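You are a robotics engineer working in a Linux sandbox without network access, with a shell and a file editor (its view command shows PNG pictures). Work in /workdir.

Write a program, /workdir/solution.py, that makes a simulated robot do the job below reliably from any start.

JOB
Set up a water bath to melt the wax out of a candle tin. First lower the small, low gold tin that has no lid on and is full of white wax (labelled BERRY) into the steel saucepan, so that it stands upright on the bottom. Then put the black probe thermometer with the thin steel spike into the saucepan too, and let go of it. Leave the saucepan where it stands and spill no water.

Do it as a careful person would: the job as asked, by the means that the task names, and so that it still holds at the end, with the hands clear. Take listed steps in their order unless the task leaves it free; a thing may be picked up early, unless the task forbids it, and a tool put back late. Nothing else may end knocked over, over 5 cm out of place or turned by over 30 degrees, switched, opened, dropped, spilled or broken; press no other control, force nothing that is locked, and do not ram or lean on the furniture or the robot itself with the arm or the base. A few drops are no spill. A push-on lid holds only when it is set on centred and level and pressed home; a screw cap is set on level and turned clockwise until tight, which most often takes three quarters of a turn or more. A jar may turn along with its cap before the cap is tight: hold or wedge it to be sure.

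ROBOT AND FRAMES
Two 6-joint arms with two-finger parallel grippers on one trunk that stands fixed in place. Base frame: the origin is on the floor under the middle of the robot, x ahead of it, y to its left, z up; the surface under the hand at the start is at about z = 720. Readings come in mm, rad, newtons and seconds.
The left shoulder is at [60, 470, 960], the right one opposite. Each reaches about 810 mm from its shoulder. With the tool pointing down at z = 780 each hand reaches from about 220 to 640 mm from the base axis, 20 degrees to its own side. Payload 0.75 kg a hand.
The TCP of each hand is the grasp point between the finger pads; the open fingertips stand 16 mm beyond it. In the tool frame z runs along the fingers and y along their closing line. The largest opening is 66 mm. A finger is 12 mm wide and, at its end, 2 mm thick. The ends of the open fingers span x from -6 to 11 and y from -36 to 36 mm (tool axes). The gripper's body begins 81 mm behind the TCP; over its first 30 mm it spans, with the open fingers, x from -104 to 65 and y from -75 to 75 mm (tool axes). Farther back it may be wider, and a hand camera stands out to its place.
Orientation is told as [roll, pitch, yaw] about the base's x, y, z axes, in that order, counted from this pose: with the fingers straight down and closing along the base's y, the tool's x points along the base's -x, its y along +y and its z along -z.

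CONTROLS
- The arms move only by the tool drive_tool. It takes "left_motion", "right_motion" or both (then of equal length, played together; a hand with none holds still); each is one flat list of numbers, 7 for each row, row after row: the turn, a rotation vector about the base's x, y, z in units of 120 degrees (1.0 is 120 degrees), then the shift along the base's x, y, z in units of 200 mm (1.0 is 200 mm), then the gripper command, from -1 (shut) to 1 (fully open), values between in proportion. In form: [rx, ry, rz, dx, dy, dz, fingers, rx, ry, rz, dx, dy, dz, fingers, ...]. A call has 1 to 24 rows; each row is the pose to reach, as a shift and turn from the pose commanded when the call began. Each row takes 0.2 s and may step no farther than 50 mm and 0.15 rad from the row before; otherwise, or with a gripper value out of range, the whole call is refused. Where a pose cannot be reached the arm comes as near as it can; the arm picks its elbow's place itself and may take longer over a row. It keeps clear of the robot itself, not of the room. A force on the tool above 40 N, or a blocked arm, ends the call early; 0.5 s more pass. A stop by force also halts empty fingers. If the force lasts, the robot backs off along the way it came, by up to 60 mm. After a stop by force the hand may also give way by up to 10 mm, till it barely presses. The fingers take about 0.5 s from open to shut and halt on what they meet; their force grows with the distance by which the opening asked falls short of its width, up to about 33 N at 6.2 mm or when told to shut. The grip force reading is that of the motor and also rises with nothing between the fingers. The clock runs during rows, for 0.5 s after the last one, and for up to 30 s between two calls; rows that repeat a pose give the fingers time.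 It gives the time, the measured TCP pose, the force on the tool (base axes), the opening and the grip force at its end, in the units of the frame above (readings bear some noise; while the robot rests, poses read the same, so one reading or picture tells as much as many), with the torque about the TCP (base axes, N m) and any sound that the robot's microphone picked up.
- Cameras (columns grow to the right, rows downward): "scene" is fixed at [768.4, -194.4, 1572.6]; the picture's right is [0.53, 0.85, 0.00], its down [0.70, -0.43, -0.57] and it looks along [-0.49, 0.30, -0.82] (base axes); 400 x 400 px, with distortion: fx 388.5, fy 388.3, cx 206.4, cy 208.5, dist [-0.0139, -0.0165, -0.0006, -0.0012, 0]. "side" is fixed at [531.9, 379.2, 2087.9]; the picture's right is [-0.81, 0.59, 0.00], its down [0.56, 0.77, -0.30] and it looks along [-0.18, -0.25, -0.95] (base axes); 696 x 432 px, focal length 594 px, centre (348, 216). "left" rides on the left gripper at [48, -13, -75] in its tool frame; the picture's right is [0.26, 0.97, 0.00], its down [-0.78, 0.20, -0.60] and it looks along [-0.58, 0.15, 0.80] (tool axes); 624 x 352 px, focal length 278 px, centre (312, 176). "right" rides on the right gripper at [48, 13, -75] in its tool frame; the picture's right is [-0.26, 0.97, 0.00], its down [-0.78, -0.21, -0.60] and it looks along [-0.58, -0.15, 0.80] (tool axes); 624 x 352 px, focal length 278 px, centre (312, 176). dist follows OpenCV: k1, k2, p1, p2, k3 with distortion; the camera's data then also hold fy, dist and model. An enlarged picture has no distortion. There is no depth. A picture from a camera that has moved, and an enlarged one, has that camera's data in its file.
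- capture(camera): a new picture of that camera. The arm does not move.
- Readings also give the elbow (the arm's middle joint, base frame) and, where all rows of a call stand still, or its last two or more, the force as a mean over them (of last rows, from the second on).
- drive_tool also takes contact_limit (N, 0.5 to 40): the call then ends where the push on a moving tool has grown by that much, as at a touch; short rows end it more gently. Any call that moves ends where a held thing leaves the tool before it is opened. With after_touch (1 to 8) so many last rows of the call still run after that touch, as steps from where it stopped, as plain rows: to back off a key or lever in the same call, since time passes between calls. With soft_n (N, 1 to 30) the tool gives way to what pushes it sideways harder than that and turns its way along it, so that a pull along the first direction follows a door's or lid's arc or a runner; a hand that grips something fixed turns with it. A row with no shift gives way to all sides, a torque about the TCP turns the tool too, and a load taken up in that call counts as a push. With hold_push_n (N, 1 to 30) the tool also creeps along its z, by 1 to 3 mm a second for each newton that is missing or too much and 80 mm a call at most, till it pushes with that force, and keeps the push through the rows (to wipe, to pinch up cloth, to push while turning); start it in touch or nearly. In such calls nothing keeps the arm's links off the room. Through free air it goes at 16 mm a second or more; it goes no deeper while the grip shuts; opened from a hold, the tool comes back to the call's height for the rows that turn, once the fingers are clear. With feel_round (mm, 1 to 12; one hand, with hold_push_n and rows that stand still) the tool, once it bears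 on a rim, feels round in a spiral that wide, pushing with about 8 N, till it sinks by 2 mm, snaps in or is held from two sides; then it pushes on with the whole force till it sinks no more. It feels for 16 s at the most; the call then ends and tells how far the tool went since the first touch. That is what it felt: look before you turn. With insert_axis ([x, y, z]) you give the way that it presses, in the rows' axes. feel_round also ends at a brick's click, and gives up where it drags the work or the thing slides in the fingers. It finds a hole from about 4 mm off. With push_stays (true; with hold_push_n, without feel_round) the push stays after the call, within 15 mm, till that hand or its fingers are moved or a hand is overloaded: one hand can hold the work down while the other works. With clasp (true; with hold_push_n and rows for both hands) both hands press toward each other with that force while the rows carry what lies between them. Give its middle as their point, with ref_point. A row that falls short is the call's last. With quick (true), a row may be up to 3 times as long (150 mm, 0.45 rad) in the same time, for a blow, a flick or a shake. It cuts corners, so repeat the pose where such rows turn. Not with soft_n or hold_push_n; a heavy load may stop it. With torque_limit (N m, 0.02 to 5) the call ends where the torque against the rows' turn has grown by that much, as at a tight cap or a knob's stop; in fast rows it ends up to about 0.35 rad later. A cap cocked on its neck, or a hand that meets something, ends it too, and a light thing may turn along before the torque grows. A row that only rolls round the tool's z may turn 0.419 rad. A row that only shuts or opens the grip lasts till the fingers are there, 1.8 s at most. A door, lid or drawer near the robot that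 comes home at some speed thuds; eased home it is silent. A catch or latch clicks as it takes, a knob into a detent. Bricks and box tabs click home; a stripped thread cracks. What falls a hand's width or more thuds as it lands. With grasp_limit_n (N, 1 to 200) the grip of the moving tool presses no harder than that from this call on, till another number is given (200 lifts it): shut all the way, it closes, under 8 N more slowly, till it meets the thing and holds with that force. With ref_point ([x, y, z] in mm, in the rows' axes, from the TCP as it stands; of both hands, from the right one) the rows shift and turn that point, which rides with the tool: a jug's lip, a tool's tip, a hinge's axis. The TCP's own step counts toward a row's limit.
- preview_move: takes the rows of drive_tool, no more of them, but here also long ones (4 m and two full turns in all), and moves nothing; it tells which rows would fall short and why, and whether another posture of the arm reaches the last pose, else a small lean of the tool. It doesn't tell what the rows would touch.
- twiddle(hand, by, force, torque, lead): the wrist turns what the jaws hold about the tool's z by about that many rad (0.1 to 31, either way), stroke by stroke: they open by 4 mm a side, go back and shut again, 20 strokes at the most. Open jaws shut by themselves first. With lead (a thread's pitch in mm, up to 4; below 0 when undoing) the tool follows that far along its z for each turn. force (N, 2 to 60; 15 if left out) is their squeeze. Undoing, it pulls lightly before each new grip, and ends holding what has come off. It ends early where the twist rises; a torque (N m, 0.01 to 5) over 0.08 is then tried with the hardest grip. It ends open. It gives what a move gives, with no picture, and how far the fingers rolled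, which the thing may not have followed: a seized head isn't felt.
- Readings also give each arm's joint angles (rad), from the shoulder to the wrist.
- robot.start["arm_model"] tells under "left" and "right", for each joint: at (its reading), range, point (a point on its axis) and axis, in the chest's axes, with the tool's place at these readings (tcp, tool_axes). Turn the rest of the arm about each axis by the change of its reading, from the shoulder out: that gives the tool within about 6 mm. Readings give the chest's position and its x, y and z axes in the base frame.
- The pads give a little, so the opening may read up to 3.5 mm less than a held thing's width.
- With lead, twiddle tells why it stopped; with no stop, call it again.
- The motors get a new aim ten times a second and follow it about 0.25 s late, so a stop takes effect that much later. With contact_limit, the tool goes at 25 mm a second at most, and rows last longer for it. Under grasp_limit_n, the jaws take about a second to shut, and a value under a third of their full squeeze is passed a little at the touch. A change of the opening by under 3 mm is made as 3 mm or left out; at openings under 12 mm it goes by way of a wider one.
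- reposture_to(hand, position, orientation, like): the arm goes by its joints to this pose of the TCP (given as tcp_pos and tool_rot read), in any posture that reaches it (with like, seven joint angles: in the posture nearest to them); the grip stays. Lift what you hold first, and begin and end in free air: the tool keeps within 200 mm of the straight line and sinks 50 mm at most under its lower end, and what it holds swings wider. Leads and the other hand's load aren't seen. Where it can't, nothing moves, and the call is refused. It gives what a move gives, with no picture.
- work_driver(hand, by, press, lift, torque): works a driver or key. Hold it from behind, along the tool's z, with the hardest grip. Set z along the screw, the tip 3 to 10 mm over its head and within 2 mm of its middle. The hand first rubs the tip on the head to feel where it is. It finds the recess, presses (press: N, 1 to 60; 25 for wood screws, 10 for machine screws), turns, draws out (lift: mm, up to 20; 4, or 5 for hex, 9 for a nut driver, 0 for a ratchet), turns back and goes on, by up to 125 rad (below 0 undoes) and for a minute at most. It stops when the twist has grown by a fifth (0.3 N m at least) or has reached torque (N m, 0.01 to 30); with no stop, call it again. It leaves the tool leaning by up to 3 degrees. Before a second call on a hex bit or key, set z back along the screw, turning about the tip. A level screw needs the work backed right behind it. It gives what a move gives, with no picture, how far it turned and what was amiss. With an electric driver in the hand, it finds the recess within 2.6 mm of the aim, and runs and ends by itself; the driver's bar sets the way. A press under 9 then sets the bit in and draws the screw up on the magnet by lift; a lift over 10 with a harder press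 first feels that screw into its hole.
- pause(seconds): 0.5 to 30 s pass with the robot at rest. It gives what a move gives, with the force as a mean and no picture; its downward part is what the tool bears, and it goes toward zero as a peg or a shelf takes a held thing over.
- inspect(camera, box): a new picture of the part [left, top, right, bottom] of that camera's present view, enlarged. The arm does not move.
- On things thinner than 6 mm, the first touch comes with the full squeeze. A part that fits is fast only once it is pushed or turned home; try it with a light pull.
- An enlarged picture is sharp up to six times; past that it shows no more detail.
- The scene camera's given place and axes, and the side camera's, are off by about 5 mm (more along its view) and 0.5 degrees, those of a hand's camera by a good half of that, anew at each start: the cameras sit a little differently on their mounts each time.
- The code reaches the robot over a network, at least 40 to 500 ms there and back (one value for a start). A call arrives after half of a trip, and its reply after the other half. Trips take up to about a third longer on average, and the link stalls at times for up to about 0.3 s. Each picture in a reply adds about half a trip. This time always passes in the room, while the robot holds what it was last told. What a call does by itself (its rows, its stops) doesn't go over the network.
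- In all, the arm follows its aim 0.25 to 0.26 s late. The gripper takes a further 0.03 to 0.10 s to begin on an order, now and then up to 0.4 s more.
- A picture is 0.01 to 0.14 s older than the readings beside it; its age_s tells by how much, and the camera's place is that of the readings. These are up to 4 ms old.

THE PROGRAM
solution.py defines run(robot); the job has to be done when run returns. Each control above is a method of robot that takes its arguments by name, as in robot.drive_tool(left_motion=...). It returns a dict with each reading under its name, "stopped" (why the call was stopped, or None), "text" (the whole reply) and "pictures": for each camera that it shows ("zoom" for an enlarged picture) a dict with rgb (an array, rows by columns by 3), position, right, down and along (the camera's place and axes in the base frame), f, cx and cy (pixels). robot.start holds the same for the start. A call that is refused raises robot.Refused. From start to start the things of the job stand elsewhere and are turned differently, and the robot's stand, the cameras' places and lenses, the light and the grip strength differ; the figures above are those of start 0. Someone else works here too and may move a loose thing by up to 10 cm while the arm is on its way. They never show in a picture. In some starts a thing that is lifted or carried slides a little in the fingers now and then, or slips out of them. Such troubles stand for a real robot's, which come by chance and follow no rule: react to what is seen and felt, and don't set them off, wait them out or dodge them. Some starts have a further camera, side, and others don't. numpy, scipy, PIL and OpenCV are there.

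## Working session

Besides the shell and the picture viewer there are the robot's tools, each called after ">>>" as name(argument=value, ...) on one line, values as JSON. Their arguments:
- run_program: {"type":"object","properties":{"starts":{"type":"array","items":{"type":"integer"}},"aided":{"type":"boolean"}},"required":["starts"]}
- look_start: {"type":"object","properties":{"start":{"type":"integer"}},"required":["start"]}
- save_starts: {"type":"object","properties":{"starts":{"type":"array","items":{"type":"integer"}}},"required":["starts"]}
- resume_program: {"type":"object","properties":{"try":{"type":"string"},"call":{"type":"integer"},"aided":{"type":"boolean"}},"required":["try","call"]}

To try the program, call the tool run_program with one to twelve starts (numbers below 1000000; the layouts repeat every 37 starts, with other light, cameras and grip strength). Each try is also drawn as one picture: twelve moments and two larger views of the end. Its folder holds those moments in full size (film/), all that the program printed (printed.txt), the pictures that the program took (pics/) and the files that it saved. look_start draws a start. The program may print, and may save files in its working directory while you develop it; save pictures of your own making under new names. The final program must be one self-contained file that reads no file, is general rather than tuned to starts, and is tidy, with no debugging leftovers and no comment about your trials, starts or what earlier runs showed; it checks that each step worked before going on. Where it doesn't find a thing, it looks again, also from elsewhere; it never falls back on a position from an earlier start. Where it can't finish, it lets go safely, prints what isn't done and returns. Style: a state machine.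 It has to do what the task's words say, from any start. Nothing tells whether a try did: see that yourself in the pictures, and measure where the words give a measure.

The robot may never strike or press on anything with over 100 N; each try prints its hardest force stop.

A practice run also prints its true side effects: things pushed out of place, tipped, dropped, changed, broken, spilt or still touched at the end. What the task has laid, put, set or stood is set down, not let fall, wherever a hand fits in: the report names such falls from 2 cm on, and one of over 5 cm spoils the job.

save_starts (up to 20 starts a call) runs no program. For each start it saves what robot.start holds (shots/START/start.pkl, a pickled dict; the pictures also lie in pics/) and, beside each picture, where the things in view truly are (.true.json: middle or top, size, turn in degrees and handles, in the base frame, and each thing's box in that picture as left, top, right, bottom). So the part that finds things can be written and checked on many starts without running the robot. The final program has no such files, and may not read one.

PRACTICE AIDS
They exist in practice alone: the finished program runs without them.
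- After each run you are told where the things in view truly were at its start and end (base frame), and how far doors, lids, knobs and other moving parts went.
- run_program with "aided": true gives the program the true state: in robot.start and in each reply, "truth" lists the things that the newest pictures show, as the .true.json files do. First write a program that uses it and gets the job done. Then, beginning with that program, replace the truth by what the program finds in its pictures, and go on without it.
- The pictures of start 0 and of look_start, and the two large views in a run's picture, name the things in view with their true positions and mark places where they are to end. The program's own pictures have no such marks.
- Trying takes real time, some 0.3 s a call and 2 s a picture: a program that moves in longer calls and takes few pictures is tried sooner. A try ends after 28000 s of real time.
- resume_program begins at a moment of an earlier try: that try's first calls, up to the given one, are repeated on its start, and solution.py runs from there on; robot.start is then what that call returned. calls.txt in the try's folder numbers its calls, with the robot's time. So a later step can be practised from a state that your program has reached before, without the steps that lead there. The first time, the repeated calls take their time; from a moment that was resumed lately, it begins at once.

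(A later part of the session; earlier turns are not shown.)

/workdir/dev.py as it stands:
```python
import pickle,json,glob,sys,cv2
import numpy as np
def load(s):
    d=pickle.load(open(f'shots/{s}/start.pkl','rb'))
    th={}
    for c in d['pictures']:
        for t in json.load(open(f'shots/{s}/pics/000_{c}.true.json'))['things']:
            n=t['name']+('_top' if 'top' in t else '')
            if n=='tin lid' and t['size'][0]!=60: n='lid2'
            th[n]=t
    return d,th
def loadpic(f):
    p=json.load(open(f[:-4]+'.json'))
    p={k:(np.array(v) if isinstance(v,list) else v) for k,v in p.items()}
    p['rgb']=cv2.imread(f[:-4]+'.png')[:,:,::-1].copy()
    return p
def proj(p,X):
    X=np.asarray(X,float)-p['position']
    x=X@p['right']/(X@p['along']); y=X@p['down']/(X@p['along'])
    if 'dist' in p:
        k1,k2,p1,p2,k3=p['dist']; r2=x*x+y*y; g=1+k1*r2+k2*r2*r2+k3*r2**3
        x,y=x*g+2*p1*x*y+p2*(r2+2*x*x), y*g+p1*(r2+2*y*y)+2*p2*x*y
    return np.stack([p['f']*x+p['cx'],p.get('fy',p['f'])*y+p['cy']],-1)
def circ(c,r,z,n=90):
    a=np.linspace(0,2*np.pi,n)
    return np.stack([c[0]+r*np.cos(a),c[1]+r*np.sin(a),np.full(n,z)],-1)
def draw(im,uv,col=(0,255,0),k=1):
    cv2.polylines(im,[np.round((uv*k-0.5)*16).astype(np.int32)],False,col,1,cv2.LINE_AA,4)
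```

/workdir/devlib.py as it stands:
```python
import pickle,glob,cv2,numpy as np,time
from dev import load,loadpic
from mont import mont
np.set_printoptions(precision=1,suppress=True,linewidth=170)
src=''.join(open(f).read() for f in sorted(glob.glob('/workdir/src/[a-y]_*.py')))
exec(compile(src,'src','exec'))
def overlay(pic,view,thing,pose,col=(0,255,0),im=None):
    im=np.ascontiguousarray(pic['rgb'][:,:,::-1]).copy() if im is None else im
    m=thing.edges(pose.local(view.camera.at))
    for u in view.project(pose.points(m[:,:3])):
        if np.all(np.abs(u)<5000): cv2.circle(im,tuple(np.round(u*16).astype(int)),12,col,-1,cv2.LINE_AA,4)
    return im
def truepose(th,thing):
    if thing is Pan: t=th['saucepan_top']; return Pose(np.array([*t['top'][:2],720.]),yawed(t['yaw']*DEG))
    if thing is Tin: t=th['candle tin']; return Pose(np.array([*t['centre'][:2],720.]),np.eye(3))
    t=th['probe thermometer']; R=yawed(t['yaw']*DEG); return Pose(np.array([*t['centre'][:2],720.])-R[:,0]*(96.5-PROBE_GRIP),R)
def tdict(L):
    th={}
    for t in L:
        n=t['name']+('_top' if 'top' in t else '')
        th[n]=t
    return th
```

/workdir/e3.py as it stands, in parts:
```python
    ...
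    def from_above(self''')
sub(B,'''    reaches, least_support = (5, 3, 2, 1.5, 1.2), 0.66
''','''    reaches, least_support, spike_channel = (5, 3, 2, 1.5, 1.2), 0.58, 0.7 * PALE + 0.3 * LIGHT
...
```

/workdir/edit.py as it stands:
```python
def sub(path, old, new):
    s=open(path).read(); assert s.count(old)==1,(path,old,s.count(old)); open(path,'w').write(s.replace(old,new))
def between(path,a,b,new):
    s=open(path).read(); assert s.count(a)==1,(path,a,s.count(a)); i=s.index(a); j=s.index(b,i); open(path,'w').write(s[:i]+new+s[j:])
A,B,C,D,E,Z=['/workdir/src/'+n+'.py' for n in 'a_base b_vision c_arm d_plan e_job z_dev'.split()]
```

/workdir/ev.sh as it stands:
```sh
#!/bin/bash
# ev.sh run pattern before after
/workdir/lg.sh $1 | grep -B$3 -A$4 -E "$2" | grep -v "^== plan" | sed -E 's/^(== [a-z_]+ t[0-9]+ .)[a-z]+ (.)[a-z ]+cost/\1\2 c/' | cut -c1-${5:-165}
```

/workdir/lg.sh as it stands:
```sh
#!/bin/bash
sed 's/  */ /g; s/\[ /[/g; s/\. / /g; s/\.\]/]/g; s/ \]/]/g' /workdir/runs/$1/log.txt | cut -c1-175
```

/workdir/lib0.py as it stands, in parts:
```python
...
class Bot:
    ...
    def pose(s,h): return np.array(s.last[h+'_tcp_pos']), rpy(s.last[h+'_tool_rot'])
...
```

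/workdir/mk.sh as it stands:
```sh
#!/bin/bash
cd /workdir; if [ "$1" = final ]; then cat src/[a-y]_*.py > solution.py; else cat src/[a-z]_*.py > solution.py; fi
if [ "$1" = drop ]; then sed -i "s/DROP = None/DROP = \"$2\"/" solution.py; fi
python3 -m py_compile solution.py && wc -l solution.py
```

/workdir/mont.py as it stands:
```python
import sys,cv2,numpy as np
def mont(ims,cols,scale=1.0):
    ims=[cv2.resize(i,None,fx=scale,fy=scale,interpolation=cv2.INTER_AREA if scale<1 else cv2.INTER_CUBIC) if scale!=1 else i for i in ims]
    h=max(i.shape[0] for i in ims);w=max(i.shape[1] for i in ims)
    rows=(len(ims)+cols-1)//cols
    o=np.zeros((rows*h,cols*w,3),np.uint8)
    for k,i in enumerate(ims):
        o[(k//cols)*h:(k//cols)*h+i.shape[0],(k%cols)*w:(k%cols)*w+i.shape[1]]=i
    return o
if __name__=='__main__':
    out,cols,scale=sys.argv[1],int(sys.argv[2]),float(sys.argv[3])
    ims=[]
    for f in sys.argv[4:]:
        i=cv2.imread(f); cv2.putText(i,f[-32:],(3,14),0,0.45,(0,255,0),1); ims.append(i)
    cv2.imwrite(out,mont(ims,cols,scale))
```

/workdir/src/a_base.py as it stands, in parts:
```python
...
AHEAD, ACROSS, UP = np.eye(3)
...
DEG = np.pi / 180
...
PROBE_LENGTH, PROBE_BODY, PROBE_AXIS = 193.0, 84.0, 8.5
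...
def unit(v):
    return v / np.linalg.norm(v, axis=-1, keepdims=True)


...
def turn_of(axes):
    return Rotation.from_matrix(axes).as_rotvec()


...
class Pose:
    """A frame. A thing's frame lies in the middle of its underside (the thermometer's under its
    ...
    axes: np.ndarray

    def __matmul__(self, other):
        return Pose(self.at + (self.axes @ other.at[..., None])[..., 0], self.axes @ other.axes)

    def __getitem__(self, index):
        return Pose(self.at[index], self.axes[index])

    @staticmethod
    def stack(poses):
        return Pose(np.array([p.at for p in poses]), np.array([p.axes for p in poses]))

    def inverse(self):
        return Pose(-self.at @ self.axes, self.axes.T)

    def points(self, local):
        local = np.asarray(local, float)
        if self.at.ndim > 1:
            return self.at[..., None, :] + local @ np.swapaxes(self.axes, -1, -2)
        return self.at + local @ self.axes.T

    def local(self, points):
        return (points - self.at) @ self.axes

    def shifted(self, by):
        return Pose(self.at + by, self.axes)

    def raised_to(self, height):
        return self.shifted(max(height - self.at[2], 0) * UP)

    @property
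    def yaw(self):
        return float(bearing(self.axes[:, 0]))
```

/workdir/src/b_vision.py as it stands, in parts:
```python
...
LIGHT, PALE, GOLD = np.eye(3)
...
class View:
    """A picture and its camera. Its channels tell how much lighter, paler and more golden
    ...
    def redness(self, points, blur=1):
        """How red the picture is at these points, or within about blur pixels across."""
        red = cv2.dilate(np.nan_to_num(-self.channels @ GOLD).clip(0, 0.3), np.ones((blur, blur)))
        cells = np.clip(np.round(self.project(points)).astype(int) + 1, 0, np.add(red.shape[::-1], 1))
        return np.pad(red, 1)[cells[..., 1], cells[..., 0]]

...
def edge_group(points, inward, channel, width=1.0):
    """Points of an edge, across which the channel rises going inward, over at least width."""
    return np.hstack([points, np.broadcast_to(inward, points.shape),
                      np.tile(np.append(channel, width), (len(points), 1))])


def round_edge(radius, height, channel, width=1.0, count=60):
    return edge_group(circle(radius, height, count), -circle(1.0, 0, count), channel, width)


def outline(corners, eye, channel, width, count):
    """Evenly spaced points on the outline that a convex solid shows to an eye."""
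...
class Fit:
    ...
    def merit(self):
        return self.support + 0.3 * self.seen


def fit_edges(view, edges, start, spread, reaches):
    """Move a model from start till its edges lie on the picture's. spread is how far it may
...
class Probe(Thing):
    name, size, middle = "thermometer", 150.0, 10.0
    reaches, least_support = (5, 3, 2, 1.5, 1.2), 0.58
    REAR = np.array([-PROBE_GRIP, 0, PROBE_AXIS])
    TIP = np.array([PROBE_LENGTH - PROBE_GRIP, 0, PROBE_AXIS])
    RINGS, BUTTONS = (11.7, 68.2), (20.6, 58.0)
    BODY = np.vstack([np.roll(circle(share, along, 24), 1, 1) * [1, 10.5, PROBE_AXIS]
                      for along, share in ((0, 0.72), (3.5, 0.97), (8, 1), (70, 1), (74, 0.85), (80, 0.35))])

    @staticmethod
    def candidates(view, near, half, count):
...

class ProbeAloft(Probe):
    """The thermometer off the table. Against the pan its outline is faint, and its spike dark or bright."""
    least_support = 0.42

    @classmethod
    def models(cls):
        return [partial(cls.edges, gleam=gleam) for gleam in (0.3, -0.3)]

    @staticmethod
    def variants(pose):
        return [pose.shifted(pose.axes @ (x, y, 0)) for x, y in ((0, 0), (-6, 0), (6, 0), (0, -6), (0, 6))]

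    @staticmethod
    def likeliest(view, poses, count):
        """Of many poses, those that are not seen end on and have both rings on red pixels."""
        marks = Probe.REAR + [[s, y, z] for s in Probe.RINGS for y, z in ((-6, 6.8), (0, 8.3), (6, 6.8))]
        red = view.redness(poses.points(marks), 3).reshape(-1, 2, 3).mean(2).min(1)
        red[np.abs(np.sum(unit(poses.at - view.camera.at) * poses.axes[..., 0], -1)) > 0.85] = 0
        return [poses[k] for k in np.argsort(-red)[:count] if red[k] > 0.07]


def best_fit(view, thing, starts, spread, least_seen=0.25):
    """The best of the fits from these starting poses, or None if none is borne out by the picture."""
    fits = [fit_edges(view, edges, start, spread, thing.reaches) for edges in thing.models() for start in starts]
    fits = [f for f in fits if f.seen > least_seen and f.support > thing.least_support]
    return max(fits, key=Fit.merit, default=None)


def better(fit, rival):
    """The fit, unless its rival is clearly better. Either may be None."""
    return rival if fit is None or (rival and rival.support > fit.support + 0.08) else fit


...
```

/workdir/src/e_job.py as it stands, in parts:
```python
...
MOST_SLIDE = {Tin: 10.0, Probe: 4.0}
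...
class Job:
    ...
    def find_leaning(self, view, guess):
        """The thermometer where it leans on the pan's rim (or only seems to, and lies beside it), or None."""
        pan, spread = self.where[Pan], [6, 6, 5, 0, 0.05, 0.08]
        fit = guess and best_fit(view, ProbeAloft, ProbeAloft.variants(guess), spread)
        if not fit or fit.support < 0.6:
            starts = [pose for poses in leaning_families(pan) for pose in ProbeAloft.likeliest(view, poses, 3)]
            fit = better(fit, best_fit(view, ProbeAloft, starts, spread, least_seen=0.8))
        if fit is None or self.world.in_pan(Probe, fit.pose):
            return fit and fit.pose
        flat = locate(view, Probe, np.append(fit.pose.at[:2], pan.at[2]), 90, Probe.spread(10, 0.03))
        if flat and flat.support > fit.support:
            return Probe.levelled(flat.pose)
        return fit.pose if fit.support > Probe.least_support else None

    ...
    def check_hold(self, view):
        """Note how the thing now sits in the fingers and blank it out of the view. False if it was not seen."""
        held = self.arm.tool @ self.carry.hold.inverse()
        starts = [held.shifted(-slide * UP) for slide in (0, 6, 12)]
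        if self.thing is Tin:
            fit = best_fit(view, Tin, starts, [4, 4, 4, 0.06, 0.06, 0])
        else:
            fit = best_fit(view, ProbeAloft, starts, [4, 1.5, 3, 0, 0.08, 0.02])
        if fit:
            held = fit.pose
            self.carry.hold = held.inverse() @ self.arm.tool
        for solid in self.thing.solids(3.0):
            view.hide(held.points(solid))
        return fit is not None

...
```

```bash
cd /workdir && ./ev.sh 009_start23 "== put_back" 4 0 150; echo; ./ev.sh 009_start17 "== put_back" 5 0 150; echo; ./lg.sh 009_start23 | tail -24 | head -17 | cut -c1-130
```

```text
 r t23 cmd [0 0 0] [0 0 0] got [-0.4 0.8 -0.2] [0.2 0.1 -0.1] at [476.9 -137.9 745.6] F [-8 -8 7] op 56.9 
 r t24 cmd [0 0 35] [0 0 0] got [-5.2 -3.9 12.2] [-1.2 1.6 -0] at [471.7 -141.8 757.8] F [8 6 -8] op 58.1 
 r t25 cmd [5.2 3.9 22.8] [1.2 -1.6 -0] got [4.4 3.5 20] [1 -1.2 -0.1] at [476.1 -138.3 777.8] F [2 0 -8] op 55.7 
 fit o015 candl ok sup 0.97 seen 0.79 [476.1 -138.8 739.3] d [3 2.4 -12.6] n [-1.5 -3.1] yaw 45
== put_back t25 rc c 7.1 src [474.2 -140.9 719.7] hold [2.5 1.1 38.4] [-1.1 -1.7 -0.1] place [360.1 39.4 728.9] 60 skew [-0.8 -1.7 0]
--
 r t58 cmd [0 0 35] [0 0 0] got [-7.2 -6 5.1] [-1.9 2.2 -0.1] at [519.7 -89.1 751.8] F [-1 -2 -9] op 57.6 
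 r t59 cmd [7.2 6 29.9] [1.9 -2.2 -0] got [8.8 7.3 29.9] [1.9 -2.2 0.1] at [528.5 -81.8 781.7] F [7 7 -7] op 56.9 
 fit o024 candl ok sup 0.97 seen 0.75 [528.8 -82 747.8] d [2 1.5 -7.2] n [-2.9 -2.7] yaw 45
== bring t59 rc c 7.6 src [525.1 -84.7 720] hold [2.2 0.3 33.8] [-0 -1 -0.1] place [360.1 39.4 728.9] 60 skew [-1.2 -2.1 0]
== put_back t59 rc c 7.6 src [525.1 -84.7 720] hold [2.2 0.3 33.8] [-0 -1 -0.1] skew [-1.2 -2.1 0]
--
 r t92 cmd [0 0 0] [0 0 0] got [0.7 1.7 0.1] [0.3 -0.1 -0] at [523.2 -85.6 745.7] F [-14 -11 4] op 56.6 
 r t94 cmd [0 0 35] [0 0 0] got [-3.5 -3.2 11.5] [-0.8 1.1 -0.3] at [519.7 -88.8 757.2] F [20 16 -8] op 58.3 
 r t94 cmd [3.5 3.2 23.5] [0.9 -1.1 0.3] got [1.9 1.1 18.2] [-0.1 -0.2 0.2] at [521.6 -87.7 775.4] F [3 2 -9] op 56.4 
 fit o031 candl ok sup 0.94 seen 0.74 [521.7 -87.8 737.1] d [1 0.8 -12.3] n [-0.3 0.4] yaw 45
== put_back t94 rc c 11.2 src [523.3 -86.7 719.7] hold [-0 -0.1 38.3] [0.6 -13.9 0.1] place [390.1 60.2 728.9] 45 skew [-0.4 -1.2 0]

== grasp t15 rc c 5.4 src [464.1 -103.9 720.2] hold [2 0 26] [0 -5 0] place [340 0 720] 60 skew [-2.1 0.1 0]
 r t17 cmd [0 0 0] [0 0 0] got [0.1 0.2 -0.1] [0 -0 0] at [465.2 -103.4 745.9] F [-6 -7 6] op 57.0 
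 r t18 cmd [0 0 35] [0 0 0] got [-5.5 -4.9 10.3] [-1.4 1.8 -0.1] at [459.7 -108.3 756.2] F [4 3 -10] op 58.2 
 r t19 cmd [5.5 4.9 24.7] [1.4 -1.8 -0] got [5.5 4.5 22.2] [1.3 -1.5 0.1] at [465.2 -103.8 778.4] F [1 1 -8] op 56.8 
 fit o013 candl ok sup 0.99 seen 0.77 [465.6 -104 741.9] d [1.3 0.7 -10.8] n [-2.4 -1.2] yaw 45
== put_back t19 rc c 5.4 src [464.1 -103.9 720.2] hold [1.4 -0.2 36.5] [1.3 -2.1 -0.3] place [340 0 720] 60 skew [-2.1 0.1 0]

 r t177 cmd [0 0 0] [0 0 0] got [0 -0.3 -2.2] [-0.2 0.2 -0.2] at [347.8 90.5 802] F [-4 -6 5] op 36.0 
 r t178 cmd [10.2 -40.6 56.1] [-0 -0.1 -0] got [9.8 -41.5 35.1] [-1.1 1.1 -0.2] at [357.6 49 837.1] F [13 17 -6] op 36.0 
 r t179 cmd [0.4 0.9 21] [1.1 -1.1 0.2] got [1 -0.4 20.5] [0.6 -0.8 0.3] at [358.6 48.6 857.6] F [8 11 -7] op 36.0 
== check_pan t179 right thermometer cost 5.6 src [333.5 -121.6 717.4] hold [4.9 0.9 21.3] [11.6 -0.5 174.6] place [341.8 104.3 790
 r t180 cmd [0 0 27.4] [0 0 0] got [-0.6 -0.5 25.8] [-0.1 0 -0.1] at [358 48.1 883.4] F [3 3 -7] op 66.0 
 r t182 cmd [13.3 -71.6 35.7] [-26.5 -14.1 -2.5] got [16.9 -69.8 36.7] [-26.5 -13.7 -0.9] at [374.9 -21.7 920.1] F [0 0 -8] op 66.
 fit o049 sauce ok sup 0.76 seen 0.74 [364.6 48.8 719.5] d [-5.9 -10.1 -3.3] n [1.4 0.9] yaw 80
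 fit o049 sauce ok sup 0.72 seen 0.74 [364.5 48.8 719.5] d [-0 -1.1 -3.3] n [1.5 0.8] yaw -0
 fit o049 candl ok sup 0.98 seen 1.00 [392.1 58 725.4] d [0 1.5 -1] n [0.1 -0.5] yaw 0
 fit o049 therm NO sup 0.40 seen 0.99 [338.8 99.2 781.9] d [-3.3 1.5 -3.8] n [7.7 -28.6] yaw -80
 fit o049 therm NO sup 0.39 seen 0.98 [339.4 97.8 783.9] d [2.3 2.6 -3.9] n [4.4 -24.8] yaw -80
 r t184 cmd [24.8 4 1.3] [-2.8 -3.9 26.9] got [22.1 5.7 23.6] [-1.4 -4.7 27.3] at [397 -16 943.7] F [-15 -19 -4] op 66.0 
 r t185 cmd [2.7 -1.7 -22.3] [-2.2 0.4 -0.5] got [2.5 -2.2 -19.2] [-1.9 0.7 -0] at [399.5 -18.2 924.5] F [-8 -9 1] op 66.0 
 fit o050 sauce ok sup 0.84 seen 0.79 [369.3 51.1 720.1] d [-0.2 -0.8 -0.4] n [0.1 0.1] yaw 80
 fit o050 therm NO sup 0.39 seen 1.00 [337.9 97.3 783.5] d [-4.2 -0.1 -1.9] n [7.6 -28.1] yaw -80
 fit o050 therm NO sup 0.38 seen 1.00 [337.8 97.5 784.1] d [-3.8 0.9 -3.4] n [6.7 -24.6] yaw -79
 r t190 cmd [-104.4 36.7 -7.2] [6.9 17.3 -113] got [-100.9 34.5 -28.4] [6.4 14.5 -113.4] at [298.6 16.3 896.1] F [12 22 -1] op 66.
```

```bash
cd /workdir && cat > e6.py <<'EOF'
from edit import *
between(B,'''    @staticmethod
    def edges(eye, gleam=0.3):''','''    @staticmethod
    def solids(spare):
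        return [Probe.REAR''','''    @staticmethod
    def contour(eye):
        return outline(Probe.REAR + Probe.BODY, eye, 0.5 * (PALE - LIGHT), 1.5, 40)

    @staticmethod
    def spike(eye, gleam):
        side = unit(np.cross(AHEAD, eye - Probe.REAR))
        axis = Probe.REAR + np.linspace(92, 188, 14)[:, None] * AHEAD
        return np.vstack([edge_group(axis + 1.7 * out, -out, 0.7 * PALE + gleam * LIGHT) for out in (side, -side)])

    @staticmethod
    def rings(eye):
        facing = np.arctan2(eye[2] - PROBE_AXIS, eye[1]) + np.linspace(-0.6, 0.6, 5)
        arc = Probe.REAR + np.stack([0 * facing, 10.3 * np.cos(facing), 8.3 * np.sin(facing)], -1)
        return np.vstack([edge_group(arc + (ring + 0.9 * sign) * AHEAD, -sign * AHEAD, -GOLD, 0.7)
                          for ring in Probe.RINGS for sign in (1, -1)])

    @staticmethod
    def face():
        """The grey panel and the two red buttons."""
        groups = [round_edge(3.2, 9.0, -GOLD, 1.0, 8) + np.pad(s * AHEAD, (0, 7)) for s in Probe.BUTTONS]
        for sign in (1, -1):
            side = np.linspace([18, 6.3 * sign, 8.5], [61, 6.3 * sign, 8.5], 6)
            end = np.linspace([39.3 + 23.7 * sign, -4.5, 8.5], [39.3 + 23.7 * sign, 4.5, 8.5], 3)
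            groups += [edge_group(side, -sign * ACROSS, 0.3 * LIGHT, 0.5),
                       edge_group(end, -sign * AHEAD, 0.3 * LIGHT, 0.5)]
        return np.vstack(groups) + np.pad(Probe.REAR, (0, 7))

    @staticmethod
    def edges(eye):
        return np.vstack([Probe.contour(eye), Probe.spike(eye, 0.3), Probe.rings(eye), Probe.face()])

    @staticmethod
    def other_side():
        return ProbeFaceDown

''')
between(B,'''    @staticmethod
    def shows_buttons''','''    @staticmethod
    def is_aloft(pose):
        return abs''','''    @staticmethod
    def shows_buttons(view, pose):
        spots = [[s + ds, y, 9] for s in Probe.BUTTONS for ds in (-2, 0, 2) for y in (-3, 0, 3)]
        return view.redness(pose.points(Probe.REAR + spots)).max() > 0.2

''')
between(B,'class ProbeAloft','''    @staticmethod
    def variants(pose):
        return [pose.shifted(pose.axes''','''class ProbeAloft(Probe):
    """The thermometer off the table. Against the pan its outline is faint, and its spike dark or bright."""
    least_support = 0.5

    @staticmethod
    def edges(eye, gleam=0.3):
        return np.vstack([Probe.spike(eye, gleam), Probe.rings(eye), Probe.face()])

    @classmethod
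    def models(cls):
        return [partial(cls.edges, gleam=gleam) for gleam in (0.3, -0.3)]

''')
between(B,'def best_fit','def better','''class ProbeFaceDown(ProbeAloft):
    """The thermometer as it may lie after a fall."""
    least_support = 0.42

    @staticmethod
    def edges(eye, gleam=0.3):
        return np.vstack([Probe.contour(eye), Probe.spike(eye, gleam), Probe.rings(eye)])

    @staticmethod
    def other_side():
        return None

    @staticmethod
    def plausible(view, pose):
        rings = view.redness(pose.points(Probe.REAR + [[s, 0, 8.3] for s in Probe.RINGS]), 3)
        return rings.max() > 0.08 and not Probe.shows_buttons(view, pose)


def best_fit(view, thing, starts, spread, least_seen=0.25):
    """The best of the fits from these starting poses, or None if none is borne out by the picture."""
    while thing:
        fits = [fit_edges(view, edges, start, spread, thing.reaches) for edges in thing.models() for start in starts]
        fits = [f for f in fits if f.seen > least_seen and f.support > thing.least_support
                and thing.plausible(view, f.pose)]
        if fits:
            return max(fits, key=Fit.merit)
        thing = thing.other_side()
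    return None


''')
sub(B,'''    @staticmethod
    def variants(pose):
        return [pose]
''','''    @staticmethod
    def other_side():
        return None

    @staticmethod
    def plausible(view, pose):
        return True

    @staticmethod
    def variants(pose):
        return [pose]
''')
sub(B,"(5, 3, 2, 1.5, 1.2), 0.58","(5, 3, 2, 1.5, 1.2), 0.66")
between(E,"        starts = [held.shifted(-slide","        if fit:\n            held",'''        look, spread = (Tin, [4, 4, 4, 0.06, 0.06, 0]) if self.thing is Tin else (ProbeAloft, [4, 1.5, 3, 0, 0.08, 0.02])
        slid = [held.shifted(-share * MOST_SLIDE[self.thing] * UP) for share in (0.7, 1.5)]
        fit = better(best_fit(view, look, [held], spread), best_fit(view, look, slid, spread))
''')
EOF
python3 e6.py && cat > u15.py <<'EOF'
from devlib import *
import sys,devlib
rows=[]; allf=[]
fe=devlib.fit_edges
for d in sorted(glob.glob('runs/00[6789]_start*'))[int(sys.argv[1])::2]:
    D=pickle.load(open(d+'/views.pkl','rb'))
    for c in D['calls']:
        if not c[1].startswith('Probe') or c[0]>62: continue
        pic,at,ax,hid=D['views'][c[0]-1]; v=View(pic,Pose(at,ax),hid); p=Pose(*c[4]); K=eval(c[1]); sp=list(c[3]); sp[3]=0
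        S=[Pose(*s) for s in c[2]]
        fits=[fe(v,m,s,sp,Probe.reaches) for s in S for m in K.models()]
        g=max([f for f in fits if f.seen>.25],key=Fit.merit,default=None)
        if g is None: continue
        b=None
        if g.support<K.least_support:
            b=max([f for f in [fe(v,m,s,sp,Probe.reaches) for s in S for m in ProbeFaceDown.models()] if f.seen>.25 and ProbeFaceDown.plausible(v,f.pose)],key=Fit.merit,default=None)
        e=p.local(g.pose.points([0,0,8.5]))-[0,0,8.5]; ang=turn_of(p.axes.T@g.pose.axes)/DEG
        flip=[f.support for f in fits if f.pose.axes[:,0]@g.pose.axes[:,0]<0 and f.seen>.25]
        rows.append((d[5:],c[0],c[1],c[5],np.linalg.norm(p.at-v.camera.at),g.support,g.seen,e,ang,max(flip,default=0),len(c[2]),b.support if b else 0))
pickle.dump(rows,open('v/u15_%s.pkl'%sys.argv[1],'wb'))
EOF
cat > u16.py <<'EOF'
from devlib import *
rows=pickle.load(open('v/u15_0.pkl','rb'))+pickle.load(open('v/u15_1.pkl','rb'))
for kind,sel in (('fixed',lambda r:r[4]>400),('hand',lambda r:r[4]<400 and r[2]=='Probe'),('aloft',lambda r:r[2]=='ProbeAloft')):
    R=[r for r in rows if sel(r) and r[3] and r[0]<'009']
    s=np.array([r[5] for r in R]); E=np.array([r[7] for r in R]); A=np.array([r[8] for r in R])
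    print(kind,len(R),'support',np.percentile(s*100,[0,5,25,50,75]),'flip margin min %.2f'%min(r[5]-r[9] for r in R),'err',E.mean(0),E.std(0),abs(E).max(0),'ang',A.std(0))
    print('  rej:',np.sort([int(r[5]*100) for r in rows if sel(r) and not r[3]])[::-1][:22])
    print('  back:',[(r[0][2:],r[1],int(r[11]*100)) for r in rows if sel(r) and r[11]>0.3])
for r in rows:
    if r[0]=='009_start22' and r[1] in (40,41,42,44,58,59): print(r[1],'%.2f %.2f flip %.2f'%(r[5],r[6],r[9]),r[7])
EOF
(python3 u15.py 0 & python3 u15.py 1; wait); python3 u16.py
```

```text
fixed 19 support [74.6 75.3 77.  80.3 83.6] flip margin min 0.23 err [-0. -0.  0.] [0.1 0.2 0. ] [0.2 0.4 0.1] ang [3.3 0.1 0.1]
  rej: [48 31 30 27 26 25 24 24 24 24 23 21 21 21 21 20 20 18 17 16 14 14]
  back: [('8_start11', 54, 66), ('8_start8', 55, 30)]
hand 176 support [57.6 76.4 82.4 86.9 91.8] flip margin min 0.01 err [-0.1 -0.   0.3] [0.6 0.1 0.9] [3.6 0.5 6.3] ang [2.4 0.4 0.2]
  rej: [94 77 57 55 55 54 53 53 31 28 24 21 16 15 15 15 14 13 13 13 13 13]
  back: [('8_start13', 58, 55)]
aloft 94 support [39.6 64.4 84.5 95.4 98.2] flip margin min 0.40 err [ 0.1 -0.1 -0.1] [0.4 0.6 0.4] [2.1 3.1 2.1] ang [2.3 0.3 0.3]
  rej: [76 70 63 62 62 61 59 58 57 43 40 34 29 18 12 10  9  8  3]
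  back: [('8_start8', 40, 69), ('8_start8', 41, 45), ('8_start8', 42, 69)]
40 0.15 1.00 flip 0.00 [-2.3  0.3  3.8]
40 0.82 0.80 flip 0.81 [-0.6 -0.   2.6]
41 0.82 0.85 flip 0.00 [6.3 0.2 2.2]
41 0.82 0.85 flip 0.82 [-5.8  0.5  5. ]
42 0.59 0.80 flip 0.00 [-1.2  0.1  1. ]
42 0.84 0.91 flip 0.80 [-31.9  -0.2   0.5]
44 0.23 0.98 flip 0.00 [-1.  -4.4  3.9]
44 0.83 0.96 flip 0.74 [-0.4 -0.   2.1]
58 0.86 0.79 flip 0.00 [-7.4 -1.  15.8]
59 0.48 0.93 flip 0.00 [-5.1  0.2  7.4]
```

```bash
cd /workdir && python3 - <<'EOF'
from edit import *
sub(B,"rival.support > fit.support + 0.08","rival.merit() > fit.merit() + 0.08")
sub(E,"if not fit or fit.support < 0.6:","if not fit or fit.support < 0.7:")
EOF
./mk.sh drop Probe
```

```text
1521 solution.py
```

>>> run_program(starts=[39,41,44,47,51,56], aided=true)

```text
start 39: the program ran to its end; ended at 323 s after 287 calls; force stops 0; side effects: none; picture: runs/010_start39/film.png
truly, at the start (base frame, mm): candle tin middle [513.0, -129.0, 738.0], turned -128.0 degrees; saucepan top [391.0, 134.0, 726.0], turned -152.0 degrees; probe thermometer middle [356.0, -133.0, 728.0], turned -164.0 degrees; saucepan middle [327.0, 100.0, 763.0], turned -152.0 degrees; tin lid middle [350.0, -350.0, 726.0], turned -90.0 degrees; spoon middle [540.0, -535.0, 729.0], turned 6.0 degrees; notebook cover middle [588.0, -390.0, 726.0], turned to -0.0 degrees (shut 0.0, open 178.0); notebook middle [588.0, -390.0, 723.0], turned -75.0 degrees; fresh tissue middle [529.0, -650.0, 721.0], its own corners [[481.0, -595.0, 721.0], [470.0, -694.0, 720.0], [573.0, -705.0, 720.0], [582.0, -605.0, 720.0]], 100% lying open; thermometer hold button middle [393.0, -123.0, 738.0], slid to -0.0 (shut 0.0, open 1.0); crumpled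 tissue middle [555.0, -26.0, 729.0], its own corners [[528.0, 10.0, 726.0], [534.0, -53.0, 720.0], [582.0, -56.0, 720.0], [576.0, -1.0, 721.0]], 61% lying open; paper tissue middle [615.0, -337.0, 720.0], its own corners [[543.0, -323.0, 720.0], [597.0, -408.0, 720.0], [687.0, -351.0, 720.0], [633.0, -266.0, 720.0]], 100% lying open; tin lid middle [695.0, -650.0, 769.0], turned -50.0 degrees; tin lid middle [745.0, -565.0, 769.0], turned -90.0 degrees; lighter middle [644.0, 18.0, 726.0], turned -60.0 degrees
truly, at the end (base frame, mm): candle tin middle [367.0, 148.0, 744.0], turned -89.0 degrees; saucepan top [391.0, 134.0, 726.0], turned -152.0 degrees; probe thermometer middle [200.0, 22.0, 728.0], turned -132.0 degrees; saucepan middle [327.0, 100.0, 763.0], turned -152.0 degrees; tin lid middle [350.0, -350.0, 726.0], turned -90.0 degrees; spoon middle [540.0, -535.0, 729.0], turned 6.0 degrees; fresh tissue middle [529.0, -650.0, 721.0], its own corners [[481.0, -595.0, 721.0], [470.0, -694.0, 720.0], [573.0, -705.0, 720.0], [582.0, -605.0, 720.0]], 100% lying open; notebook cover middle [588.0, -390.0, 726.0], turned to -0.0 degrees (shut 0.0, open 178.0); notebook middle [588.0, -390.0, 723.0], turned -75.0 degrees
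truly, parts that move: notebook cover turns from 0 (shut) to 178 (open) degrees: -0 at the start, -0 to -0 on the way, -0 at the end; thermometer hold button slides from 0 (shut) to 1 (open) mm: -0 at the start, -0 to -0 on the way, -0 at the end; thermometer power button slides from 0 (shut) to 1 (open) mm: -0 at the start, -0 to -0 on the way, -0 at the end; scale power button slides from 0 (shut) to 1 (open) mm: -0 at the start, -0 to -0 on the way, -0 at the end; scale tare button slides from 0 (shut) to 1 (open) mm: -0 at the start, -0 to -0 on the way, -0 at the end; scale light button slides from 0 (shut) to 1 (open) mm: -0 at the start, -0 to -0 on the way, -0 at the end; lighter button slides from 0 (shut) to 4 (open) mm: -0 at the start, -0 to -0 on the way, -0 at the end; gas knob turns from 0 (shut) to -120 (open) degrees: -0 at the start, -0 to -0 on the way, -0 at the end
test opening at [379.6  52.6 918.3] from pan 84
Not done: not seen to be in the saucepan: thermometer
t315 surveys 5 approaches 6 grasps 5 lost search lost recover search search recover search search recover search search

start 41: the program ran to its end; ended at 280 s after 194 calls; force stops 0; side effects: thermometer was dropped, not set down; probe thermometer was let fall 6 cm into its place; picture: runs/010_start41/film.png
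truly, at the start (base frame, mm): candle tin middle [367.0, -125.0, 738.0], turned 133.0 degrees; saucepan top [405.0, 134.0, 726.0], turned -9.0 degrees; probe thermometer middle [510.0, -141.0, 728.0], turned 101.0 degrees; saucepan middle [476.0, 123.0, 763.0], turned -9.0 degrees; tin lid middle [450.0, -400.0, 726.0], turned -90.0 degrees; crumpled tissue middle [655.0, -76.0, 729.0], its own corners [[627.0, -40.0, 726.0], [634.0, -103.0, 720.0], [682.0, -106.0, 720.0], [676.0, -51.0, 721.0]], 61% lying open
truly, at the end (base frame, mm): candle tin middle [414.0, 163.0, 744.0], turned -152.0 degrees; saucepan top [405.0, 134.0, 726.0], turned -9.0 degrees; probe thermometer middle [394.0, 124.0, 773.0], turned -16.0 degrees; saucepan middle [476.0, 123.0, 763.0], turned -9.0 degrees; tin lid middle [450.0, -400.0, 726.0], turned -90.0 degrees; thermometer power button middle [326.0, 142.0, 801.0], slid to -0.0 (shut 0.0, open 1.0); thermometer hold button middle [357.0, 133.0, 783.0], slid to -0.0 (shut 0.0, open 1.0)
truly, parts that move: thermometer hold button slides from 0 (shut) to 1 (open) mm: -0 at the start, -0 to -0 on the way, -0 at the end; thermometer power button slides from 0 (shut) to 1 (open) mm: -0 at the start, -0 to -0 on the way, -0 at the end; scale power button slides from 0 (shut) to 1 (open) mm: -0 at the start, -0 to -0 on the way, -0 at the end; scale tare button slides from 0 (shut) to 1 (open) mm: -0 at the start, -0 to -0 on the way, -0 at the end; scale light button slides from 0 (shut) to 1 (open) mm: -0 at the start, -0 to -0 on the way, -0 at the end; lighter button slides from 0 (shut) to 4 (open) mm: -0 at the start, -0 to -0 on the way, -0 at the end; notebook cover turns from 0 (shut) to 178 (open) degrees: -0 at the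 start, -0 to -0 on the way, -0 at the end; gas knob turns from 0 (shut) to -120 (open) degrees: -0 at the start, -0 to -0 on the way, -0 at the end
test opening at [358.1 132.5 872. ] from pan 42
Done: the tin stands in the saucepan and the thermometer leans in it.
t279 surveys 1 approaches 5 grasps 5 lost recover

start 44: the program ran to its end; ended at 200 s after 180 calls; force stops 0; side effects: thermometer was dropped, not set down; probe thermometer was let fall 10 cm into its place; picture: runs/010_start44/film.png
truly, at the start (base frame, mm): candle tin middle [344.0, -40.0, 738.0], turned -165.0 degrees; saucepan top [449.0, 208.0, 726.0], turned 167.0 degrees; probe thermometer middle [509.0, -76.0, 728.0], turned -1.0 degrees; saucepan middle [379.0, 224.0, 763.0], turned 167.0 degrees; thermometer power button middle [433.0, -74.0, 738.0], slid to -0.0 (shut 0.0, open 1.0); tin lid middle [400.0, -300.0, 726.0], turned -90.0 degrees; crumpled tissue middle [605.0, 24.0, 729.0], its own corners [[578.0, 60.0, 726.0], [584.0, -3.0, 720.0], [632.0, -6.0, 720.0], [626.0, 49.0, 721.0]], 61% lying open; scale power button middle [707.0, -133.0, 744.0], slid to -0.0 (shut 0.0, open 1.0); scale tare button middle [709.0, -150.0, 744.0], slid to -0.0 (shut 0.0, open 1.0); lighter middle [694.0, 68.0, 726.0], turned -60.0 degrees; scale light button middle [712.0, -167.0, 744.0], slid to -0.0 (shut 0.0, open 1.0)
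truly, at the end (base frame, mm): candle tin middle [457.0, 188.0, 744.0], turned -158.0 degrees; saucepan top [449.0, 208.0, 726.0], turned 167.0 degrees; probe thermometer middle [437.0, 214.0, 774.0], turned 35.0 degrees; saucepan middle [379.0, 224.0, 763.0], turned 167.0 degrees; tin lid middle [400.0, -300.0, 726.0], turned -90.0 degrees; thermometer power button middle [378.0, 184.0, 813.0], slid to -0.0 (shut 0.0, open 1.0); thermometer hold button middle [405.0, 202.0, 794.0], slid to -0.0 (shut 0.0, open 1.0); fresh tissue middle [579.0, -600.0, 721.0], its own corners [[530.0, -545.0, 721.0], [520.0, -644.0, 720.0], [623.0, -655.0, 720.0], [632.0, -556.0, 720.0]], 100% lying open; spoon middle [590.0, -485.0, 729.0], turned 6.0 degrees
truly, parts that move: thermometer power button slides from 0 (shut) to 1 (open) mm: -0 at the start, -0 to -0 on the way, -0 at the end; scale power button slides from 0 (shut) to 1 (open) mm: -0 at the start, -0 to -0 on the way, -0 at the end; scale tare button slides from 0 (shut) to 1 (open) mm: -0 at the start, -0 to -0 on the way, -0 at the end; scale light button slides from 0 (shut) to 1 (open) mm: -0 at the start, -0 to -0 on the way, -0 at the end; thermometer hold button slides from 0 (shut) to 1 (open) mm: -0 at the start, -0 to -0 on the way, -0 at the end; notebook cover turns from 0 (shut) to 178 (open) degrees: -0 at the start, -0 to -0 on the way, -0 at the end; gas knob turns from 0 (shut) to -120 (open) degrees: -0 at the start, -0 to -0 on the way, -0 at the end
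test opening at [403.6 200.6 899.8] from pan 44
Done: the tin stands in the saucepan and the thermometer leans in it.
t200 surveys 1 approaches 6 grasps 4 lost recover recover recover

start 47: the program ran to its end; ended at 213 s after 204 calls; force stops 0; side effects: thermo hold was changed; thermometer was dropped, not set down; probe thermometer was let fall 11 cm into its place; picture: runs/010_start47/film.png
truly, at the start (base frame, mm): candle tin middle [424.0, -122.0, 738.0], turned 42.0 degrees; saucepan top [442.0, 162.0, 726.0], turned 150.0 degrees; probe thermometer middle [265.0, -175.0, 728.0], turned 144.0 degrees; saucepan middle [380.0, 198.0, 763.0], turned 150.0 degrees; thermometer hold button middle [297.0, -197.0, 738.0], slid to -0.0 (shut 0.0, open 1.0); tin lid middle [400.0, -350.0, 726.0], turned -90.0 degrees; crumpled tissue middle [605.0, -26.0, 729.0], its own corners [[578.0, 10.0, 726.0], [584.0, -53.0, 720.0], [632.0, -56.0, 720.0], [626.0, -1.0, 721.0]], 61% lying open
truly, at the end (base frame, mm): candle tin middle [426.0, 169.0, 744.0], turned -15.0 degrees; saucepan top [442.0, 162.0, 726.0], turned 150.0 degrees; probe thermometer middle [446.0, 137.0, 775.0], turned 29.0 degrees; saucepan middle [380.0, 198.0, 763.0], turned 150.0 degrees; tin lid middle [400.0, -350.0, 726.0], turned -90.0 degrees; thermometer power button middle [383.0, 105.0, 805.0], slid to -0.0 (shut 0.0, open 1.0); thermometer hold button middle [412.0, 121.0, 786.0], slid to -0.0 (shut 0.0, open 1.0)
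truly, parts that move: thermometer hold button slides from 0 (shut) to 1 (open) mm: -0 at the start, -0 to -0 on the way, -0 at the end; thermometer power button slides from 0 (shut) to 1 (open) mm: -0 at the start, -0 to -0 on the way, -0 at the end; scale power button slides from 0 (shut) to 1 (open) mm: -0 at the start, -0 to -0 on the way, -0 at the end; scale tare button slides from 0 (shut) to 1 (open) mm: -0 at the start, -0 to -0 on the way, -0 at the end; scale light button slides from 0 (shut) to 1 (open) mm: -0 at the start, -0 to -0 on the way, -0 at the end; notebook cover turns from 0 (shut) to 178 (open) degrees: -0 at the start, -0 to -0 on the way, -0 at the end; lighter button slides from 0 (shut) to 4 (open) mm: -0 at the start, -0 to -0 on the way, -0 at the end; gas knob turns from 0 (shut) to -120 (open) degrees: -0 at the start, -0 to -0 on the way, -0 at the end
test opening at [409.1 105.5 912.7] from pan 71
Done: the tin stands in the saucepan and the thermometer leans in it.
t213 surveys 1 approaches 6 grasps 6 lost recover lost recover

start 51: the program ran to its end; ended at 199 s after 196 calls; force stops 0; side effects: thermometer was dropped, not set down; probe thermometer was let fall 13 cm into its place; picture: runs/010_start51/film.png
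truly, at the start (base frame, mm): candle tin middle [404.0, -119.0, 738.0], turned -152.0 degrees; saucepan top [448.0, 64.0, 726.0], turned 169.0 degrees; probe thermometer middle [524.0, -175.0, 728.0], turned 75.0 degrees; saucepan middle [377.0, 77.0, 763.0], turned 169.0 degrees; crumpled tissue middle [605.0, -26.0, 729.0], its own corners [[578.0, 10.0, 726.0], [584.0, -53.0, 720.0], [632.0, -56.0, 720.0], [626.0, -1.0, 721.0]], 61% lying open; tin lid middle [400.0, -350.0, 726.0], turned -90.0 degrees
truly, at the end (base frame, mm): candle tin middle [430.0, 91.0, 744.0], turned -92.0 degrees; saucepan top [445.0, 65.0, 726.0], turned 169.0 degrees; probe thermometer middle [441.0, 45.0, 774.0], turned 11.0 degrees; saucepan middle [375.0, 79.0, 763.0], turned 169.0 degrees; tin lid middle [400.0, -350.0, 726.0], turned -90.0 degrees
truly, parts that move: thermometer hold button slides from 0 (shut) to 1 (open) mm: -0 at the start, -0 to -0 on the way, -0 at the end; thermometer power button slides from 0 (shut) to 1 (open) mm: -0 at the start, -0 to -0 on the way, -0 at the end; scale power button slides from 0 (shut) to 1 (open) mm: -0 at the start, -0 to -0 on the way, -0 at the end; scale tare button slides from 0 (shut) to 1 (open) mm: -0 at the start, -0 to -0 on the way, -0 at the end; scale light button slides from 0 (shut) to 1 (open) mm: -0 at the start, -0 to -0 on the way, -0 at the end; notebook cover turns from 0 (shut) to 178 (open) degrees: -0 at the start, -0 to -0 on the way, -0 at the end; lighter button slides from 0 (shut) to 4 (open) mm: -0 at the start, -0 to -0 on the way, -0 at the end
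test opening at [404.4  29.5 932.7] from pan 61
Done: the tin stands in the saucepan and the thermometer leans in it.
t199 surveys 1 approaches 5 grasps 5 lost recover

start 56: the program ran to its end; ended at 327 s after 321 calls; force stops 0; side effects: none; picture: runs/010_start56/film.png
truly, at the start (base frame, mm): candle tin middle [509.0, -118.0, 738.0], turned 17.0 degrees; saucepan top [437.0, 131.0, 726.0], turned 150.0 degrees; probe thermometer middle [313.0, -119.0, 728.0], turned 86.0 degrees; saucepan middle [375.0, 167.0, 763.0], turned 150.0 degrees; tin lid middle [400.0, -350.0, 726.0], turned -90.0 degrees; crumpled tissue middle [605.0, -26.0, 729.0], its own corners [[578.0, 10.0, 726.0], [584.0, -53.0, 720.0], [632.0, -56.0, 720.0], [626.0, -1.0, 721.0]], 61% lying open
truly, at the end (base frame, mm): candle tin middle [409.0, 133.0, 744.0], turned 61.0 degrees; saucepan top [437.0, 131.0, 726.0], turned 150.0 degrees; probe thermometer middle [448.0, 119.0, 774.0], turned 70.0 degrees; saucepan middle [375.0, 167.0, 763.0], turned 150.0 degrees; tin lid middle [400.0, -350.0, 726.0], turned -90.0 degrees; spoon middle [590.0, -535.0, 729.0], turned 6.0 degrees
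truly, parts that move: thermometer hold button slides from 0 (shut) to 1 (open) mm: -0 at the start, -0 to -0 on the way, -0 at the end; thermometer power button slides from 0 (shut) to 1 (open) mm: -0 at the start, -0 to -0 on the way, -0 at the end; scale power button slides from 0 (shut) to 1 (open) mm: -0 at the start, -0 to -0 on the way, -0 at the end; scale tare button slides from 0 (shut) to 1 (open) mm: -0 at the start, -0 to -0 on the way, -0 at the end; scale light button slides from 0 (shut) to 1 (open) mm: -0 at the start, -0 to -0 on the way, -0 at the end; notebook cover turns from 0 (shut) to 178 (open) degrees: -0 at the start, -0 to -0 on the way, -0 at the end; lighter button slides from 0 (shut) to 4 (open) mm: -0 at the start, -0 to -0 on the way, -0 at the end; gas knob turns from 0 (shut) to -120 (open) degrees: -0 at the start, -0 to -0 on the way, -0 at the end
test opening at [382.8  51.2 900.8] from pan 99
Done: the tin stands in the saucepan and the thermometer leans in it.
t327 surveys 4 approaches 9 grasps 8 recover search put_back put_back lost recover search lost recover search
```

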